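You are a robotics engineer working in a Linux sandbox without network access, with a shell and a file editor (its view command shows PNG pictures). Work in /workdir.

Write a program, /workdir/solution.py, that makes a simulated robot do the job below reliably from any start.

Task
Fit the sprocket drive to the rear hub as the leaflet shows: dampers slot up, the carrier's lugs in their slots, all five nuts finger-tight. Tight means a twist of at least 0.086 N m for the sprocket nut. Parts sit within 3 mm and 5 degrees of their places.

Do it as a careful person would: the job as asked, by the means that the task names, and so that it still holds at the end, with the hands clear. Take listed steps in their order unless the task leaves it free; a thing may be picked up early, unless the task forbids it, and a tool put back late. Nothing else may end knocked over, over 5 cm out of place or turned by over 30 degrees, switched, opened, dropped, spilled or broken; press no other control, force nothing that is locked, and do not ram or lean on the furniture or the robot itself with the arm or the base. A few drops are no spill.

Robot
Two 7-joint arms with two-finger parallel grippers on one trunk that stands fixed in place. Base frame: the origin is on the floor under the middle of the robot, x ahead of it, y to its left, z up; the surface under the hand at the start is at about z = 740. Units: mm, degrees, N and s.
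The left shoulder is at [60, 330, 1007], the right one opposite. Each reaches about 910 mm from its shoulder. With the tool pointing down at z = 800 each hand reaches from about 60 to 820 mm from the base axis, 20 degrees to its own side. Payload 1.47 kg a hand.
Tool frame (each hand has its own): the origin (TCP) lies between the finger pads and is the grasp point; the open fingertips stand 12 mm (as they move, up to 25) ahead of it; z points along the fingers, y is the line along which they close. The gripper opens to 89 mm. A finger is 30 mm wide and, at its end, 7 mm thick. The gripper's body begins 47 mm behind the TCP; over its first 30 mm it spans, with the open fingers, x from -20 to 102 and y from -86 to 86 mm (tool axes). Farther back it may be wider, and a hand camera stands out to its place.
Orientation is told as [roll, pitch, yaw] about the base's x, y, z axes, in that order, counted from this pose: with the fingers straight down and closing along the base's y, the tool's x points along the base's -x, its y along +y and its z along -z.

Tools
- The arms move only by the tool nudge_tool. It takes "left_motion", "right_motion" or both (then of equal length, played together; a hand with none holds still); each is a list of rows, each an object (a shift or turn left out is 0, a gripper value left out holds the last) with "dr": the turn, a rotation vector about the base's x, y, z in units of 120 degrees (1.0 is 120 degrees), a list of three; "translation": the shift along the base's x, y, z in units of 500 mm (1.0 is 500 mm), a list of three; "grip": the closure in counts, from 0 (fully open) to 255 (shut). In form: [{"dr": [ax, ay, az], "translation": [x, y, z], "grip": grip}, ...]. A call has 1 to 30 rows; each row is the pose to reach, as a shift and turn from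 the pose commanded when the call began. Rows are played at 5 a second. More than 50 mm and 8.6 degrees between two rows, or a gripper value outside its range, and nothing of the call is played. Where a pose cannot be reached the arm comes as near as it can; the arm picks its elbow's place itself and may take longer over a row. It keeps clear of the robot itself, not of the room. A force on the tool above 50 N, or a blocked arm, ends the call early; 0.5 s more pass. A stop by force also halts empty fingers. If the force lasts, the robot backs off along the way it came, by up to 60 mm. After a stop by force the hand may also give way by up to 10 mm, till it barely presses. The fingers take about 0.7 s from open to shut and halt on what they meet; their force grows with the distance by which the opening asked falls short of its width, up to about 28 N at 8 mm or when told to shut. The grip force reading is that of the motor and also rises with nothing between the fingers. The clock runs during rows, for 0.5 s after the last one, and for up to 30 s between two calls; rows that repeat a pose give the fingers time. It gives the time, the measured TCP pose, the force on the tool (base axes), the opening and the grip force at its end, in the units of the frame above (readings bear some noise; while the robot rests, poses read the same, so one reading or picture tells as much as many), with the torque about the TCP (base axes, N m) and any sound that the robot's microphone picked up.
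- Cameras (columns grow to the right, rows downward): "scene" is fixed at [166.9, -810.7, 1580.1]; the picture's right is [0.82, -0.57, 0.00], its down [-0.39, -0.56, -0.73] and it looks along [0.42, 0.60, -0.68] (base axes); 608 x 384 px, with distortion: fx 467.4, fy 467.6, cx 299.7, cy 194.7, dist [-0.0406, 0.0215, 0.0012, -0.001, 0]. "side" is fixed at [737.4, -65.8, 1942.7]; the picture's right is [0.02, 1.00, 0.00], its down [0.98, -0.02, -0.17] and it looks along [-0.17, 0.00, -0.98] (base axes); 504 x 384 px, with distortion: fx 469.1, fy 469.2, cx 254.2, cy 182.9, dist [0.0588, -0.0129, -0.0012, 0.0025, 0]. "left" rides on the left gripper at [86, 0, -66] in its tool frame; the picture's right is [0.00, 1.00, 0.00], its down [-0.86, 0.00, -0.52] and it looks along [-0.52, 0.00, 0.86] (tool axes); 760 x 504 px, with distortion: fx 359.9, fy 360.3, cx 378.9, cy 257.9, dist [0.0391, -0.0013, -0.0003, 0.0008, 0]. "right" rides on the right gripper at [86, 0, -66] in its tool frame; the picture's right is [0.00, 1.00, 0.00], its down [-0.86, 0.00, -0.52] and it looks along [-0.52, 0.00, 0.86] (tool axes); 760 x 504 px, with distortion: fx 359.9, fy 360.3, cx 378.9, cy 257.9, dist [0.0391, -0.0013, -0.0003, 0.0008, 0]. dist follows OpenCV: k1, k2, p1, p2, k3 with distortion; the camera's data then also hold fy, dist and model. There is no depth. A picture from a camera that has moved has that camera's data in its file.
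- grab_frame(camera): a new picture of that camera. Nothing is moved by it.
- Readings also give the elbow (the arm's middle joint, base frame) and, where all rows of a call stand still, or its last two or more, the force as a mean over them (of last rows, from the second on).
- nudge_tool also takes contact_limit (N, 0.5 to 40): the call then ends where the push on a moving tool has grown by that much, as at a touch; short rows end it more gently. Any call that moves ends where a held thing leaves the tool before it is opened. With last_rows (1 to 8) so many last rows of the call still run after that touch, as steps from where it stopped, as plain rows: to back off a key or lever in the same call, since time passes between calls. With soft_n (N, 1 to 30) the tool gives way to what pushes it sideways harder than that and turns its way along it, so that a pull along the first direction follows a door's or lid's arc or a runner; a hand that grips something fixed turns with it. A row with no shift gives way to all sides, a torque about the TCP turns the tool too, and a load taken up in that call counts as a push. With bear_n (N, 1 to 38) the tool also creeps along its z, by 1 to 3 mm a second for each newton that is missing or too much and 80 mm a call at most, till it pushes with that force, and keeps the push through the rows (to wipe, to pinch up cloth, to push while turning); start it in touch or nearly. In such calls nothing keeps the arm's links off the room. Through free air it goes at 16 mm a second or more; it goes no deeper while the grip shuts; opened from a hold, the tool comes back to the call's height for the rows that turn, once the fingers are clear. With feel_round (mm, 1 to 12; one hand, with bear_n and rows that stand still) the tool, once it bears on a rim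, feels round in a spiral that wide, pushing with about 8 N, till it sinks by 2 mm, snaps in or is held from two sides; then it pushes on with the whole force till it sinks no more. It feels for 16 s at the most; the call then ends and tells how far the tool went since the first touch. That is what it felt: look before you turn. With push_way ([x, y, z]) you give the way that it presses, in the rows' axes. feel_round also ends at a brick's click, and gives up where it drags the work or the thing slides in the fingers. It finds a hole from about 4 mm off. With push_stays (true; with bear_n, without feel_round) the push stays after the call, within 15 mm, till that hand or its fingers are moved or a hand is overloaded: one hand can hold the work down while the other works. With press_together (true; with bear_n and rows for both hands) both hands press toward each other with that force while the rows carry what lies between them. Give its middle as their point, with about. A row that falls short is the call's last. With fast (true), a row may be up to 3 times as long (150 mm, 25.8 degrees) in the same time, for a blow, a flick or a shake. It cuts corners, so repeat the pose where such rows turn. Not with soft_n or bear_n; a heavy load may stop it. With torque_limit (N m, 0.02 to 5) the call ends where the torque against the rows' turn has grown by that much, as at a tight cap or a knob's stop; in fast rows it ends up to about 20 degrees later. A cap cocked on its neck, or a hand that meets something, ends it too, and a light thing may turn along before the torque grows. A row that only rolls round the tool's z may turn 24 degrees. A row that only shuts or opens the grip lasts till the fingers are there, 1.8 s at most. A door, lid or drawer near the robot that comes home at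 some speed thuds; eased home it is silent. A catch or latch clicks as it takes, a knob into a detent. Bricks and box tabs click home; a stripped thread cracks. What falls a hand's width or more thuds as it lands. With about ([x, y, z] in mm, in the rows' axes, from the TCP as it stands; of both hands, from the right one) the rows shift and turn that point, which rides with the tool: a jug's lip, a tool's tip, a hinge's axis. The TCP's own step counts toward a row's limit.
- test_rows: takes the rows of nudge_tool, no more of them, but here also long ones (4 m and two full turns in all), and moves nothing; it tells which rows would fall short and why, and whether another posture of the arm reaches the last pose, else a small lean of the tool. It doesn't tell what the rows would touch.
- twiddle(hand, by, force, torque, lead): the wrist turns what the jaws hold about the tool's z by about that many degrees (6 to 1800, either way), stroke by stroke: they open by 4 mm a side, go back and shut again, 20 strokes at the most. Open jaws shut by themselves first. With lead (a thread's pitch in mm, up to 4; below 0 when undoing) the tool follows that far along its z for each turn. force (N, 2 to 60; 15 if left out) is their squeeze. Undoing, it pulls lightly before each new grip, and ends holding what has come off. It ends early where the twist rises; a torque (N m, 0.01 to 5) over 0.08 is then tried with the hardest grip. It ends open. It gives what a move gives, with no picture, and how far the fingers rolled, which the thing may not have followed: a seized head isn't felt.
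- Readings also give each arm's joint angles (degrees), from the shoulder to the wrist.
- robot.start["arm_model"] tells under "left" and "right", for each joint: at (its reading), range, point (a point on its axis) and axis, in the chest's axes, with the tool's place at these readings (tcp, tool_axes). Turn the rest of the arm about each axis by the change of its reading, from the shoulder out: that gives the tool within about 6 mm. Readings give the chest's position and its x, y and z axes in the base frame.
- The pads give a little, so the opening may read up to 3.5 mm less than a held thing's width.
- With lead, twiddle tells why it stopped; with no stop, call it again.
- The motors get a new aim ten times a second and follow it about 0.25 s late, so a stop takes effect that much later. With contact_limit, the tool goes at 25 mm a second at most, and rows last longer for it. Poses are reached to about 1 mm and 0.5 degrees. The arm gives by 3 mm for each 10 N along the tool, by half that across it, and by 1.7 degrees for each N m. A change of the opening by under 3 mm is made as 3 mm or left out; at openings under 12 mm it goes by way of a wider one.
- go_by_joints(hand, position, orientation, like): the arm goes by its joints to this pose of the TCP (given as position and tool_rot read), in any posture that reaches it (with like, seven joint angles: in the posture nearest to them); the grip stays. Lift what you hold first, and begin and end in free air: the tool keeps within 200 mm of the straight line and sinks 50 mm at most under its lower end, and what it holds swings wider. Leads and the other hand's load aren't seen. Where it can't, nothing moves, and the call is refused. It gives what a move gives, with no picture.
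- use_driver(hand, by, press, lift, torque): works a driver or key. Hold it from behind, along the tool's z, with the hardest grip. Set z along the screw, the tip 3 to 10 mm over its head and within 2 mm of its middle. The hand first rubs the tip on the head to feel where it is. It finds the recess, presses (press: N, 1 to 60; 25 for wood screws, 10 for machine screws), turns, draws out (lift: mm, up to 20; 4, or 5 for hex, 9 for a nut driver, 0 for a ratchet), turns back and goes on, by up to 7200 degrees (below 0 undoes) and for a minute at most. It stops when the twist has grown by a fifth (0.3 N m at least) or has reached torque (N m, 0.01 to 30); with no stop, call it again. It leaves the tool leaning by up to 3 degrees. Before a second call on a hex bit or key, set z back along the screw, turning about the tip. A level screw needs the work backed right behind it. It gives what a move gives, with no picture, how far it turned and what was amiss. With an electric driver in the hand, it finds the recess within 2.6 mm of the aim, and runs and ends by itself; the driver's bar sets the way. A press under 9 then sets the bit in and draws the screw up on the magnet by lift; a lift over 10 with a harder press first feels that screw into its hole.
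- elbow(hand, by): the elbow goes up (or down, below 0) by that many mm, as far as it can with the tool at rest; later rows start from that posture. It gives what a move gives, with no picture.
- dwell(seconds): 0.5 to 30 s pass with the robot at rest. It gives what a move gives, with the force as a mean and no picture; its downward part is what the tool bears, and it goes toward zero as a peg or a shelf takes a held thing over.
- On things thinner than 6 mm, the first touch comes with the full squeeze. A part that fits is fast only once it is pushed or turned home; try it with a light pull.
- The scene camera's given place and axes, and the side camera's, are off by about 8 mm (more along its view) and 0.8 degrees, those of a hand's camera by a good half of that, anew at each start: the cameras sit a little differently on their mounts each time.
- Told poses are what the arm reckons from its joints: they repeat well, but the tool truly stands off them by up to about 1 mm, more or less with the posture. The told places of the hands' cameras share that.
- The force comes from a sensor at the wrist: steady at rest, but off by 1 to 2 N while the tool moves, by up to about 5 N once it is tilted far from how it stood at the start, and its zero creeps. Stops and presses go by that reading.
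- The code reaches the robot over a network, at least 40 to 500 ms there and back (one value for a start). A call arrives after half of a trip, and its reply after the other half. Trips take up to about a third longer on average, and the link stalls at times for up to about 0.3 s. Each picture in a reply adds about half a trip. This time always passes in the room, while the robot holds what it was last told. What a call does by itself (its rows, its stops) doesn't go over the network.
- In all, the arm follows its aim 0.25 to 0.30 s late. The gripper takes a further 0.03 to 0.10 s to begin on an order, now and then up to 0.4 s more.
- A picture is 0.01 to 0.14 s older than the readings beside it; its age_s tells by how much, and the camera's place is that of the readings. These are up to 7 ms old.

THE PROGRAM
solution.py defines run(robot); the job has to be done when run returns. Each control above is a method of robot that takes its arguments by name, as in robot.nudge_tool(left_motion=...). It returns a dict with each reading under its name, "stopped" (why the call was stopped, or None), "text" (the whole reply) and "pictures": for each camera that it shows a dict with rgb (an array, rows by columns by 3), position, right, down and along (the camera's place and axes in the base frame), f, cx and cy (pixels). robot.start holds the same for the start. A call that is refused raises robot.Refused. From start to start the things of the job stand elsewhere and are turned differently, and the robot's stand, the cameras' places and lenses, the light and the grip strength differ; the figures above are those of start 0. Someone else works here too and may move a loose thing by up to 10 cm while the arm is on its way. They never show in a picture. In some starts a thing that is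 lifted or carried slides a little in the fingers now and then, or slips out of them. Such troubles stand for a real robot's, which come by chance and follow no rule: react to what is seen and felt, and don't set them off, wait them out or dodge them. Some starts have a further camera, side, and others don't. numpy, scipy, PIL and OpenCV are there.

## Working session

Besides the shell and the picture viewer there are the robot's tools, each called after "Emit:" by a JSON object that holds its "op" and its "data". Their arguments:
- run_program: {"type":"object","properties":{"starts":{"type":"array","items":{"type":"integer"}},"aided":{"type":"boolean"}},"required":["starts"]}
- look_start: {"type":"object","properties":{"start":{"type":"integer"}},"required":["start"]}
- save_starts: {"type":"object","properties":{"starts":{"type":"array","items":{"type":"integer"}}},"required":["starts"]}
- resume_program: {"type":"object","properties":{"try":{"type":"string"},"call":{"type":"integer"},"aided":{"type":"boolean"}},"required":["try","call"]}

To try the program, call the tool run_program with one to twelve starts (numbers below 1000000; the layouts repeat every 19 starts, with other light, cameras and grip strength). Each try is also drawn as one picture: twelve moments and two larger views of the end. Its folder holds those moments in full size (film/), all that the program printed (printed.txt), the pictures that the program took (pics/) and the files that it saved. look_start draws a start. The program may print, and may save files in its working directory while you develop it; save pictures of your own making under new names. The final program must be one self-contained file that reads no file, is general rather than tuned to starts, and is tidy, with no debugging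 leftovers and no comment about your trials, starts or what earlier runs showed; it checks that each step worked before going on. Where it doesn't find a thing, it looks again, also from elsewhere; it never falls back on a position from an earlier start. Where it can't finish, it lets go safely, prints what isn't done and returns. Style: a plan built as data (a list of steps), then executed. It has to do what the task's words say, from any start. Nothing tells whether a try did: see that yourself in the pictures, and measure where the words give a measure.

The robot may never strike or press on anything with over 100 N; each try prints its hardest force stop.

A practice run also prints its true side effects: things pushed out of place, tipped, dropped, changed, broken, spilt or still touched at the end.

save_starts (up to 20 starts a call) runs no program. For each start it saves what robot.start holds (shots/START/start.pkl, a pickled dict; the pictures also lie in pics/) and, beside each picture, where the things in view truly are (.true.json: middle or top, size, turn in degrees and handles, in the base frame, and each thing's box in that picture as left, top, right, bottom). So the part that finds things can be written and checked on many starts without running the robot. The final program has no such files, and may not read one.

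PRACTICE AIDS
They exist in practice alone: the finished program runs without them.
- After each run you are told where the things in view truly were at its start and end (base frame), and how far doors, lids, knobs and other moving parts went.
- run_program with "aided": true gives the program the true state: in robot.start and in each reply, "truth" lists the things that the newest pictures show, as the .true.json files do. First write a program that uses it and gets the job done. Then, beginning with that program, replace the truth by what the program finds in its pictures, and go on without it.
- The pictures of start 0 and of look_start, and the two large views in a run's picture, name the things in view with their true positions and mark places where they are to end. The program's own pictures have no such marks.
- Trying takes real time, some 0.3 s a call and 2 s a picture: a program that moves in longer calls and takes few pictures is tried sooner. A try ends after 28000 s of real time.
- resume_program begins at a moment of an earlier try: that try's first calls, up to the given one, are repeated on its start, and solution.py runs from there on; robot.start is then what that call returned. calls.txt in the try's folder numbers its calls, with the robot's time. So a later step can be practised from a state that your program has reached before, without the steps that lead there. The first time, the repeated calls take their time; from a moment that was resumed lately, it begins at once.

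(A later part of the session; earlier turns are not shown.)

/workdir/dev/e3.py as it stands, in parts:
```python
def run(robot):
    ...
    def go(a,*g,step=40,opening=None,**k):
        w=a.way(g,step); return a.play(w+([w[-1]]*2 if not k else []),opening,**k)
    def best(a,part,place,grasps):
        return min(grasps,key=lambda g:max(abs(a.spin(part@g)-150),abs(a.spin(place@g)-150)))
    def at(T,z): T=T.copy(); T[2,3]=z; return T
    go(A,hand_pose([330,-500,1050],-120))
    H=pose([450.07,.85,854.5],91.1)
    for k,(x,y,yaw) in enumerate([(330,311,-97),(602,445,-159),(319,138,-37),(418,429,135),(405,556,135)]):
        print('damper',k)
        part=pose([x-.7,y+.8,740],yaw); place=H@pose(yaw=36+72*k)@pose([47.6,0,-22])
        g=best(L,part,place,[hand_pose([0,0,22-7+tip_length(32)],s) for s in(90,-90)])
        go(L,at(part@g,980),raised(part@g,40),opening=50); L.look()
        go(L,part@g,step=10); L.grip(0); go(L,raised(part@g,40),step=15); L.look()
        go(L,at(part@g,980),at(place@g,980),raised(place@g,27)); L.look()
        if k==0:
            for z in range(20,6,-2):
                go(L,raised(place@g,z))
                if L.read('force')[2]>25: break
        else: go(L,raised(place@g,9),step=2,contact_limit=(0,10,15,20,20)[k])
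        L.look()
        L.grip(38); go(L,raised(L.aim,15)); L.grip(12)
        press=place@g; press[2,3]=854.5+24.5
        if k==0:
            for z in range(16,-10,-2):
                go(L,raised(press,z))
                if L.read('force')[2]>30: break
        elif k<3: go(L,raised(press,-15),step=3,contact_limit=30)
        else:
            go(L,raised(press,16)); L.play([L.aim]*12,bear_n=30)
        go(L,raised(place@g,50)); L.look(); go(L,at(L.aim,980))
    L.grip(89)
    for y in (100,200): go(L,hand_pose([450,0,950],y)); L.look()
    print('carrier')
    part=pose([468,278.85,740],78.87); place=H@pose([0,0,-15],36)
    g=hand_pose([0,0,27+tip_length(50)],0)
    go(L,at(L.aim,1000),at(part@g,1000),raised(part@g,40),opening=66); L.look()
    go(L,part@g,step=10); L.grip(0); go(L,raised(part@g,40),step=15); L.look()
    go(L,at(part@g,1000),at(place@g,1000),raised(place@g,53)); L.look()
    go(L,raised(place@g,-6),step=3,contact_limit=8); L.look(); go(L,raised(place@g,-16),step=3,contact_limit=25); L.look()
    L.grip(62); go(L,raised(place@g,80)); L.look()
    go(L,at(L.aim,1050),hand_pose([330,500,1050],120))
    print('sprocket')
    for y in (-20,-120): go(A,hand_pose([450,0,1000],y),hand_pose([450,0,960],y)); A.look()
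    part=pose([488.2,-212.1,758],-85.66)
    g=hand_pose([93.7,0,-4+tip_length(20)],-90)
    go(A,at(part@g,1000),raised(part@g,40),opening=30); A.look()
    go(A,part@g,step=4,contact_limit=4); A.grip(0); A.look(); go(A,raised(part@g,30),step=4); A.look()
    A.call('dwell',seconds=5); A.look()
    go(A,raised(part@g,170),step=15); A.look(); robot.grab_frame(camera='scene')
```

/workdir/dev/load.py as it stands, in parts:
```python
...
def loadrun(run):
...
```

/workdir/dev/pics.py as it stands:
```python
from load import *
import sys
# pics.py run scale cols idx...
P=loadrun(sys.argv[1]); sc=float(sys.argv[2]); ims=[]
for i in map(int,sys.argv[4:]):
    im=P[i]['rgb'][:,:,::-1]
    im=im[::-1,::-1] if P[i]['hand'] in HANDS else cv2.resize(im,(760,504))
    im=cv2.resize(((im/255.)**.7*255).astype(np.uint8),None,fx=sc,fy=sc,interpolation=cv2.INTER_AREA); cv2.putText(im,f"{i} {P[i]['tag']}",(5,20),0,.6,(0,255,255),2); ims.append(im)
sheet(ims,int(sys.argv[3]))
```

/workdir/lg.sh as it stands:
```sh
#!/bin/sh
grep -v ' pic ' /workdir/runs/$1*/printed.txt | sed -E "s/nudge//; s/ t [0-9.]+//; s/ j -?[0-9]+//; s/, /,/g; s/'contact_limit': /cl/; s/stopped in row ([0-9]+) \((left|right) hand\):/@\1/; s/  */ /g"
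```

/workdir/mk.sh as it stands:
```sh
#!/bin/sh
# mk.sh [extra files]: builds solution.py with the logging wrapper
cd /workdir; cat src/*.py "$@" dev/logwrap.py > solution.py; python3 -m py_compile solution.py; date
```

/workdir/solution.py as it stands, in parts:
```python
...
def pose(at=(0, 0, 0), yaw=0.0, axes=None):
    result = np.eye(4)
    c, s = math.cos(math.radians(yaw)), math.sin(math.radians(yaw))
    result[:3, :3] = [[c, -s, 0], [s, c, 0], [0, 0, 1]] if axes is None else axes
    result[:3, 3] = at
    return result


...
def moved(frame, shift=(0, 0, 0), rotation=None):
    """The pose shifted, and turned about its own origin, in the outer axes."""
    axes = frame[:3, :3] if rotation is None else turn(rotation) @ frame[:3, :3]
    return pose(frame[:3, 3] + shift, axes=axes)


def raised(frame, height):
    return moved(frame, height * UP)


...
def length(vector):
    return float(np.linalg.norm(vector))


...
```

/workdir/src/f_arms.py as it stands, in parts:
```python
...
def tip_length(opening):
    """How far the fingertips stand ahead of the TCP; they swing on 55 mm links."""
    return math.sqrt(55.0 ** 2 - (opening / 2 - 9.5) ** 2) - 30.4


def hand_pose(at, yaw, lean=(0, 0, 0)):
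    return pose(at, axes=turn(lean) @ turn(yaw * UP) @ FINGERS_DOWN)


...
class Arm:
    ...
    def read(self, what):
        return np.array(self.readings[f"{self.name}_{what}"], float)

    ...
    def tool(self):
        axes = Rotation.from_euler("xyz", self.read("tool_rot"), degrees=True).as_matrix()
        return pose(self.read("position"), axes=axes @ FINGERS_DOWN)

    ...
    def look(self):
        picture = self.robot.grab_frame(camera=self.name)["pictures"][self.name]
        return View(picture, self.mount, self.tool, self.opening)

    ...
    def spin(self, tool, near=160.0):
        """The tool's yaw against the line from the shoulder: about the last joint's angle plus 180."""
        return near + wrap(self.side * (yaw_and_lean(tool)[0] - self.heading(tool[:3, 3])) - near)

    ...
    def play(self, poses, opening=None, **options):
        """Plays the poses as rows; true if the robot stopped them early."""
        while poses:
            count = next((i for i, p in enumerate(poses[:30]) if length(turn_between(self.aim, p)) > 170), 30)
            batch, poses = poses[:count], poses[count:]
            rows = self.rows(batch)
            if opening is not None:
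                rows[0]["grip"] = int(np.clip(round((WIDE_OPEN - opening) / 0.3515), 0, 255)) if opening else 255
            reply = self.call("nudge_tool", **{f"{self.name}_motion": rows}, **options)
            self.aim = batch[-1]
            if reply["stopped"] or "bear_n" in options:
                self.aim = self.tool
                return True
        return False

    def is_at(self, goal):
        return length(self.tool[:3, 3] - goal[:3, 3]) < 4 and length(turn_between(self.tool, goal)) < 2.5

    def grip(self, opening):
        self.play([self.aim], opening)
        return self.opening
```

```bash
cd /workdir/dev; grep pic ../runs/005*/printed.txt | tr -d '\n' | sed 's/ pic /:/g; s/ left//g; s/ right//g'; python3 -c "
from load import *
P=loadrun('005')
for i in (3,4,13,14,18,19,23,24):
    print(i,[(t['centre'],t['yaw'],t['tilt'],t['foot_top_z']) for t in P[i]['truth'] if 'damper' in t['name'] and t['centre'][2]>800])
"; python3 pics.py 005 .65 3 3 13 14 23 24 26
```

```text
  #4:0  #8:1  #10:2  #18:3  #36:4  #39:5  #43:6  #45:7  #47:8  #53:9  #56:10  #60:11  #62:12  #64:13  #70:14  #74:15  #78:16  #80:17  #82:18  #89:19  #92:20  #96:21  #98:22  #100:23  #107:24  #111:25  #113:26  #115:27  #119:28  #121:29  #123:30  #125:31  #128:32  #131:33  #133:34  #135:35  #138:36  #140:37  #142:38  #144:39  #145:40 scene3 [([422.0, 38.0, 859.0], 127.0, 1, [847.0, 870.0])]
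4 [([422.0, 38.0, 844.0], 126.0, 0, [833.0, 855.0])]
13 [([422.0, 38.0, 844.0], 126.0, 0, [833.0, 855.0]), ([451.0, -48.0, 860.0], -89.0, 1, [848.0, 871.0])]
14 [([422.0, 38.0, 844.0], 126.0, 0, [833.0, 855.0]), ([451.0, -48.0, 858.0], -89.0, 3, [846.0, 870.0])]
18 [([422.0, 38.0, 844.0], 126.0, 0, [833.0, 855.0]), ([451.0, -48.0, 858.0], -89.0, 3, [846.0, 870.0]), ([495.0, -15.0, 857.0], -17.0, 0, [846.0, 868.0])]
19 [([422.0, 38.0, 844.0], 126.0, 0, [833.0, 855.0]), ([451.0, -48.0, 858.0], -89.0, 3, [846.0, 870.0]), ([495.0, -16.0, 844.0], -17.0, 0, [833.0, 855.0])]
23 [([422.0, 38.0, 844.0], 126.0, 0, [833.0, 855.0]), ([451.0, -48.0, 858.0], -89.0, 3, [846.0, 870.0]), ([495.0, -16.0, 844.0], -17.0, 0, [833.0, 855.0]), ([479.0, 38.0, 860.0], 55.0, 1, [848.0, 871.0])]
24 [([422.0, 38.0, 844.0], 126.0, 0, [833.0, 855.0]), ([451.0, -48.0, 858.0], -89.0, 3, [846.0, 870.0]), ([495.0, -16.0, 844.0], -17.0, 0, [833.0, 855.0]), ([479.0, 38.0, 853.0], 54.0, 1, [842.0, 865.0])]
```

View /workdir/v/a.png

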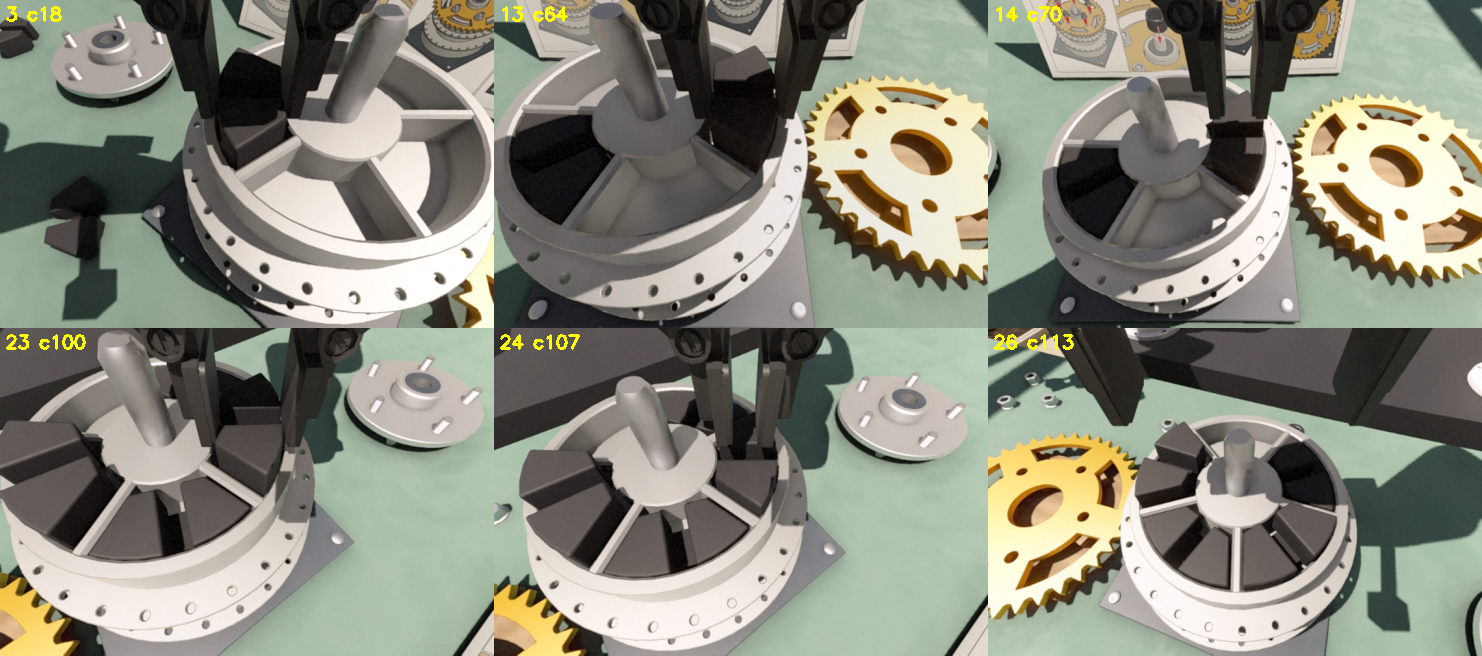

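```bash
cd /workdir
python3 - <<'E'
s=open('src/f_arms.py').read()
s=s.replace('''                return True
        return False
''','''                return True
        if length(self.read("force")) < 1.5 and length(self.tool[:3, 3] - self.aim[:3, 3]) > 1.3:
            self.aim = self.tool
        return False
''')
open('src/f_arms.py','w').write(s)
s=open('dev/e3.py').read()
a=s.index("        part=pose([x-.7"); b=s.index("    L.grip(89)")
s=s[:a]+'''        place=H@pose(yaw=36+72*k)@pose([47.6,0,-22])
        for _ in range(3):
            part=pose([x-.7,y+.8,740],yaw)
            g=best(L,part,place,[hand_pose([0,0,22-7+tip_length(32)],s) for s in(90,-90)])
            go(L,at(part@g,980),raised(part@g,25),opening=50)
            t=min([t for t in robot.grab_frame(camera='left')['truth'] if 'damper' in t['name']],key=lambda t:math.hypot(t['centre'][0]-x,t['centre'][1]-y))
            if t['centre'][:2]==[x,y]: break
            x,y,yaw=*t['centre'][:2],t['yaw']; print('MOVED')
        go(L,part@g,step=10); L.grip(0)
        go(L,at(part@g,980),at(place@g,980),raised(place@g,27))
        go(L,raised(place@g,8),step=3,contact_limit=20)
        L.grip(38); go(L,raised(place@g,60))
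        press=min([place@hand_pose([0,0,22+24.6],s) for s in (0,180)],key=lambda T:abs(L.spin(T)-150))
        go(L,raised(press,60),raised(press,22),opening=19); print('PRESS')
        if k<2:
            sh=np.zeros(3)
            for z in range(14,-16,-3):
                go(L,moved(raised(press,z),sh))
                if k==1: sh+=L.read('force')*[.15,.15,0]; print(sh)
                if L.read('force')[2]>30: break
        elif k==2: L.play([L.aim]*12,bear_n=25,soft_n=2)
        elif k==3: L.play([L.aim]*12,bear_n=25)
        else: go(L,raised(press,-15),step=3,contact_limit=35)
        go(L,raised(L.aim,50)); L.look(); go(L,at(L.aim,980)); print('END')
'''+s[b:]
s=s[:s.index("    print('sprocket')")]
open('dev/e3.py','w').write(s)
E
./mk.sh dev/e3.py
```

```text
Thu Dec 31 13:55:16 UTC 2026
```

Emit:
{"op": "run_program", "data": {"starts": [4], "aided": true}}

```text
start 4: the program ran to its end; ended at 203 s after 106 calls; force stops 0; side effects: none; picture: runs/006_start4/film.png
truly, at the start (base frame, mm): rubber damper middle [330.0, 311.0, 751.0], turned -97.0 degrees; rubber damper middle [602.0, 445.0, 751.0], turned -159.0 degrees; rubber damper middle [319.0, 138.0, 751.0], turned -37.0 degrees; rubber damper middle [418.0, 429.0, 751.0], turned 135.0 degrees; rubber damper middle [405.0, 556.0, 751.0], turned 135.0 degrees; sprocket carrier middle [469.0, 278.0, 760.0], turned 79.0 degrees; rear sprocket middle [488.0, -213.0, 761.0], turned -86.0 degrees; axle collar middle [278.0, 23.0, 748.0], turned -149.0 degrees; sprocket nut middle [464.0, -374.0, 746.0], turned -154.0 degrees; sprocket nut middle [318.0, -153.0, 746.0], turned 7.0 degrees; sprocket nut middle [332.0, -349.0, 746.0], turned 78.0 degrees; sprocket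 nut middle [297.0, -413.0, 746.0], turned 131.0 degrees; sprocket nut middle [358.0, -404.0, 746.0], turned -90.0 degrees
truly, at the end (base frame, mm): rubber damper middle [423.0, 38.0, 844.0], turned 126.0 degrees; rubber damper middle [405.0, -15.0, 844.0], turned -162.0 degrees; rubber damper middle [451.0, -48.0, 850.0], turned -90.0 degrees; rubber damper middle [496.0, -15.0, 844.0], turned -17.0 degrees; rubber damper middle [478.0, 38.0, 844.0], turned 54.0 degrees; sprocket carrier middle [450.0, 0.0, 863.0], turned 126.0 degrees; rear sprocket middle [488.0, -213.0, 761.0], turned -86.0 degrees; axle collar middle [278.0, 23.0, 748.0], turned -149.0 degrees; sprocket nut middle [464.0, -374.0, 746.0], turned -154.0 degrees; sprocket nut middle [318.0, -153.0, 746.0], turned 7.0 degrees; sprocket nut middle [332.0, -349.0, 746.0], turned 78.0 degrees; sprocket nut middle [297.0, -413.0, 746.0], turned 131.0 degrees; sprocket nut middle [358.0, -404.0, 746.0], turned -90.0 degrees; sprocket rest middle [488.0, -213.0, 749.0], turned -86.0 degrees
```

```bash
cd /workdir; ./lg.sh 006 | awk '/PRESS|carrier/{f=1} /END/{f=0} f || /cl|MOVED/' | sed -E 's/\] \[[^]]*\] F/] F/' | cut -c1-250
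```

```text
 #8 l {cl20} [423.1,39.4,887.8] F [-1.2,5.0,13.9] M [0.19,0.19,-0.18] o 31.5 26.7 
PRESS
 #12 l [421.9,38.9,894.9] F [-1.0,1.2,4.5] M [0.06,0.06,0.01] o 19.9 0.1 
 #13 l [421.9,38.9,894.8] F [-3.0,2.7,9.7] M [0.16,0.16,-0.01] o 19.9 0.1 
 #14 l [422.2,38.8,894.4] F [-4.2,4.4,14.4] M [0.21,0.26,-0.13] o 19.9 0.3 
 #15 l [422.4,38.6,893.5] F [-5.5,5.4,17.2] M [0.24,0.27,-0.15] o 20.3 1.0 
 #16 l [422.6,38.5,893.0] F [-6.9,7.4,20.2] M [0.25,0.3,-0.19] o 20.3 0.7 
 #17 l [422.6,38.7,884.9] F [-4.4,4.3,13.9] M [0.2,0.17,-0.12] o 19.9 1.3 
 #18 l [422.3,38.9,881.5] F [-3.4,3.1,13.0] M [0.14,0.13,-0.1] o 20.3 0.9 
 #19 l [422.6,38.6,879.6] F [-4.5,4.8,14.3] M [0.14,0.18,-0.1] o 19.9 0.4 
 #20 l [422.7,38.7,879.1] F [-6.5,7.1,19.5] M [0.08,0.28,-0.12] o 20.3 0.8 
 #21 l [422.6,38.7,879.2] F [-7.5,9.3,25.0] M [0.23,0.35,-0.15] o 20.3 1.3 
 #22 l [422.2,38.7,916.3] F [0.0,-0.2,0.0] M [0.03,0.0,0.0] o 19.9 0.1 
 #24 l [421.6,39.1,979.8] F [0.2,0.2,0.0] M [-0.04,0.02,0.0] o 19.9 0.1 
 #30 l {cl20} [405.0,-14.4,886.6] F [0.6,-0.4,0.1] M [-0.01,0.06,0.01] o 31.5 27.7 @7 touch
PRESS
 #34 l [405.7,-15.1,893.5] F [0.1,0.1,0.2] M [0.01,0.03,0.01] o 19.6 0.1 
[0.015 0.015 0. ]
 #35 l [405.7,-15.1,891.5] F [-0.9,1.1,2.5] M [0.04,0.03,-0.01] o 19.9 1.0 
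[-0.12 0.18 0. ]
 #36 l [405.5,-15.0,890.8] F [-2.1,2.1,7.0] M [0.14,0.11,-0.02] o 20.3 1.6 
[-0.435 0.495 0. ]
 #37 l [405.4,-15.1,890.7] F [-2.2,2.2,10.7] M [0.18,0.11,0.0] o 20.3 1.4 
[-0.765 0.825 0. ]
 #38 l [405.0,-14.6,889.5] F [-5.2,5.2,15.8] M [0.31,0.17,0.03] o 18.1 4.5 
[-1.545 1.605 0. ]
 #39 l [404.9,-14.5,888.9] F [-5.3,5.7,17.4] M [0.21,0.23,0.0] o 18.1 3.6 
[-2.34 2.46 0. ]
 #40 l [404.7,-14.6,883.8] F [-1.4,1.5,13.1] M [0.2,0.07,0.0] o 18.4 0.5 
[-2.55 2.685 0. ]
 #41 l [404.7,-14.7,882.1] F [-2.2,1.8,15.8] M [0.19,0.08,0.03] o 18.4 1.3 
[-2.88 2.955 0. ]
 #42 l [404.8,-14.7,879.0] F [-1.9,2.4,16.5] M [0.14,0.19,0.01] o 18.4 0.7 
[-3.165 3.315 0. ]
 #43 l [404.9,-14.7,878.9] F [-2.3,2.7,21.0] M [0.19,0.26,0.02] o 18.4 0.6 
[-3.51 3.72 0. ]
 #44 l [402.0,-11.6,916.1] F [-0.1,0.1,0.2] M [-0.03,0.0,0.0] o 18.1 0.1 
 #46 l [401.9,-11.6,980.7] F [0.1,0.1,0.0] M [-0.03,0.01,0.0] o 18.1 0.0 
 #52 l {cl20} [451.2,-47.4,890.0] F [-0.2,0.8,0.9] M [-0.06,0.01,-0.02] o 31.9 27.5 @7 touch
PRESS
 #56 l {'bear_n': 25,'soft_n': 2} [451.9,-45.9,886.2] F [0.7,0.1,16.6] M [-0.12,0.05,-0.13] o 18.1 1.2 
 #57 l [448.7,-42.8,923.8] F [0.1,0.0,0.0] M [0.02,0.02,-0.01] o 20.7 0.2 
 #59 l [448.7,-42.6,980.6] F [0.1,0.2,0.1] M [-0.03,0.03,0.02] o 20.7 0.1 
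 #65 l {cl20} [496.8,-12.6,884.3] F [-0.2,1.9,7.4] M [-0.02,0.01,-0.04] o 31.5 27.6 
PRESS
 #69 l {'bear_n': 25} [495.9,-14.4,878.8] F [-9.6,5.8,25.0] M [0.28,0.32,0.02] o 20.3 1.3 
 #70 l [495.8,-12.9,913.0] F [0.4,0.2,-0.2] M [-0.03,0.07,0.01] o 19.6 0.2 
 #72 l [496.1,-12.7,980.4] F [0.6,0.3,0.0] M [-0.03,0.11,0.02] o 19.6 0.0 
 #78 l {cl20} [477.9,38.7,887.7] F [-4.7,3.3,13.5] M [0.09,0.13,0.01] o 31.5 28.0 
PRESS
 #82 l {cl35} [480.9,37.8,878.4] F [-3.4,2.6,23.3] M [0.2,0.26,0.0] o 19.9 2.4 
 #83 l [477.6,39.4,914.0] F [0.3,0.2,-0.2] M [-0.04,0.03,0.01] o 19.2 0.2 
 #85 l [477.2,39.4,979.8] F [0.2,0.2,0.0] M [-0.02,0.04,0.01] o 19.2 0.1 
carrier
 #91 l [467.8,278.6,828.9] F [0.2,0.2,0.0] M [-0.01,0.03,-0.01] o 65.5 0.0 
 #93 l [467.9,279.0,789.0] F [0.2,0.2,0.2] M [-0.02,0.05,0.01] o 65.5 0.0 
 #94 l [467.9,279.0,789.0] F [-0.7,0.3,0.1] M [-0.01,-0.17,0.01] o 50.0 27.9 
 #95 l [467.9,279.5,828.6] F [0.2,0.2,-5.4] M [-0.03,0.03,0.0] o 50.0 27.6 
 #97 l [450.3,0.5,941.5] F [0.2,0.3,-5.3] M [-0.05,0.03,-0.01] o 50.0 28.1 
 #99 l {cl8} [450.4,0.8,898.7] F [-0.2,0.8,-5.0] M [-0.01,0.1,0.0] o 50.0 28.0 @18 touch
 #101 l {cl25} [451.0,0.1,890.3] F [0.2,1.8,-2.0] M [-0.17,0.15,0.08] o 50.0 27.9 @9 touch
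 #103 l [450.1,0.7,890.3] F [0.2,0.4,0.3] M [-0.06,0.04,0.0] o 62.3 0.1 
 #104 l [448.9,1.3,969.0] F [0.2,0.4,0.3] M [-0.04,0.04,0.01] o 62.3 0.1 
 #106 l [328.8,501.1,1049.6] F [0.3,0.3,0.1] M [-0.03,0.03,0.0] o 62.3 0.1 
real 173
 
```

```bash
cd /workdir; ls -la . src dev; cat mk.sh lg.sh
```

```text
.:
total 76
drwxr-xr-x 10 agent agent  4096 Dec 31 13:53 .
drwxr-xr-x 22 root  root   4096 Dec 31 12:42 ..
drwxr-xr-x  2 agent agent  4096 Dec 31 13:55 __pycache__
drwxr-xr-x  2 agent agent  4096 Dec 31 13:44 dev
-rwxr-xr-x  1 agent agent   211 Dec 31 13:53 lg.sh
-rwxr-xr-x  1 agent agent   178 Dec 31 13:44 mk.sh
drwxr-xr-x  2 agent agent  4096 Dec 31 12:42 pics
drwxr-xr-x  7 agent agent  4096 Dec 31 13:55 runs
drwxr-xr-x 22 agent agent  4096 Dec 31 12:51 shots
-rw-r--r--  1 agent agent 18743 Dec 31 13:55 solution.py
drwxr-xr-x  2 agent agent  4096 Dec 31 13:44 src
drwxr-xr-x  3 agent agent  4096 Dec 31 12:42 start0
-rw-r--r--  1 agent agent   696 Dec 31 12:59 summ.py
drwxr-xr-x  2 agent agent  4096 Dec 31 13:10 v

dev:
total 88
drwxr-xr-x  2 agent agent 4096 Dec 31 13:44 .
drwxr-xr-x 10 agent agent 4096 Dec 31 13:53 ..
-rw-r--r--  1 agent agent 2287 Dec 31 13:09 base0.py
-rw-r--r--  1 agent agent 2578 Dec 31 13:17 base1.py
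-rw-r--r--  1 agent agent 1375 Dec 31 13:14 cam0.py
-rw-r--r--  1 agent agent  784 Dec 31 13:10 crop.py
-rw-r--r--  1 agent agent 1573 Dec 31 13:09 e1.py
-rw-r--r--  1 agent agent 2540 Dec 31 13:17 e2.py
-rw-r--r--  1 agent agent 2684 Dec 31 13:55 e3.py
-rw-r--r--  1 agent agent 8340 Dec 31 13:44 load.py
-rw-r--r--  1 agent agent 1760 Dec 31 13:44 logwrap.py
-rw-r--r--  1 agent agent 3610 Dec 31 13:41 m4.pkl
-rw-r--r--  1 agent agent 4570 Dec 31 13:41 models.py
-rw-r--r--  1 agent agent  389 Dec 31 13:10 mont.py
-rw-r--r--  1 agent agent  463 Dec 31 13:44 pics.py
-rw-r--r--  1 agent agent  823 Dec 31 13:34 t1.py
-rw-r--r--  1 agent agent  962 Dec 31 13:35 t2.py
-rw-r--r--  1 agent agent 1125 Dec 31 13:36 t3.py
-rw-r--r--  1 agent agent 1656 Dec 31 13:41 t4.py

src:
total 32
drwxr-xr-x  2 agent agent 4096 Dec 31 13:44 .
drwxr-xr-x 10 agent agent 4096 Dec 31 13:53 ..
-rw-r--r--  1 agent agent 1994 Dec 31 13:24 a_geometry.py
-rw-r--r--  1 agent agent 2276 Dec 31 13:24 b_shapes.py
-rw-r--r--  1 agent agent 5554 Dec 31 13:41 d_views.py
-rw-r--r--  1 agent agent 4475 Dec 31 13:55 f_arms.py
#!/bin/sh
# mk.sh [extra files]: builds solution.py with the logging wrapper
cd /workdir; cat src/*.py "$@" dev/logwrap.py > solution.py; python3 -m py_compile solution.py; date
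#!/bin/sh
grep -v ' pic ' /workdir/runs/$1*/printed.txt | sed -E "s/nudge//; s/ t [0-9.]+//; s/ j -?[0-9]+//; s/, /,/g; s/'contact_limit': /cl/; s/stopped in row ([0-9]+) \((left|right) hand\):/@\1/; s/  */ /g"
```

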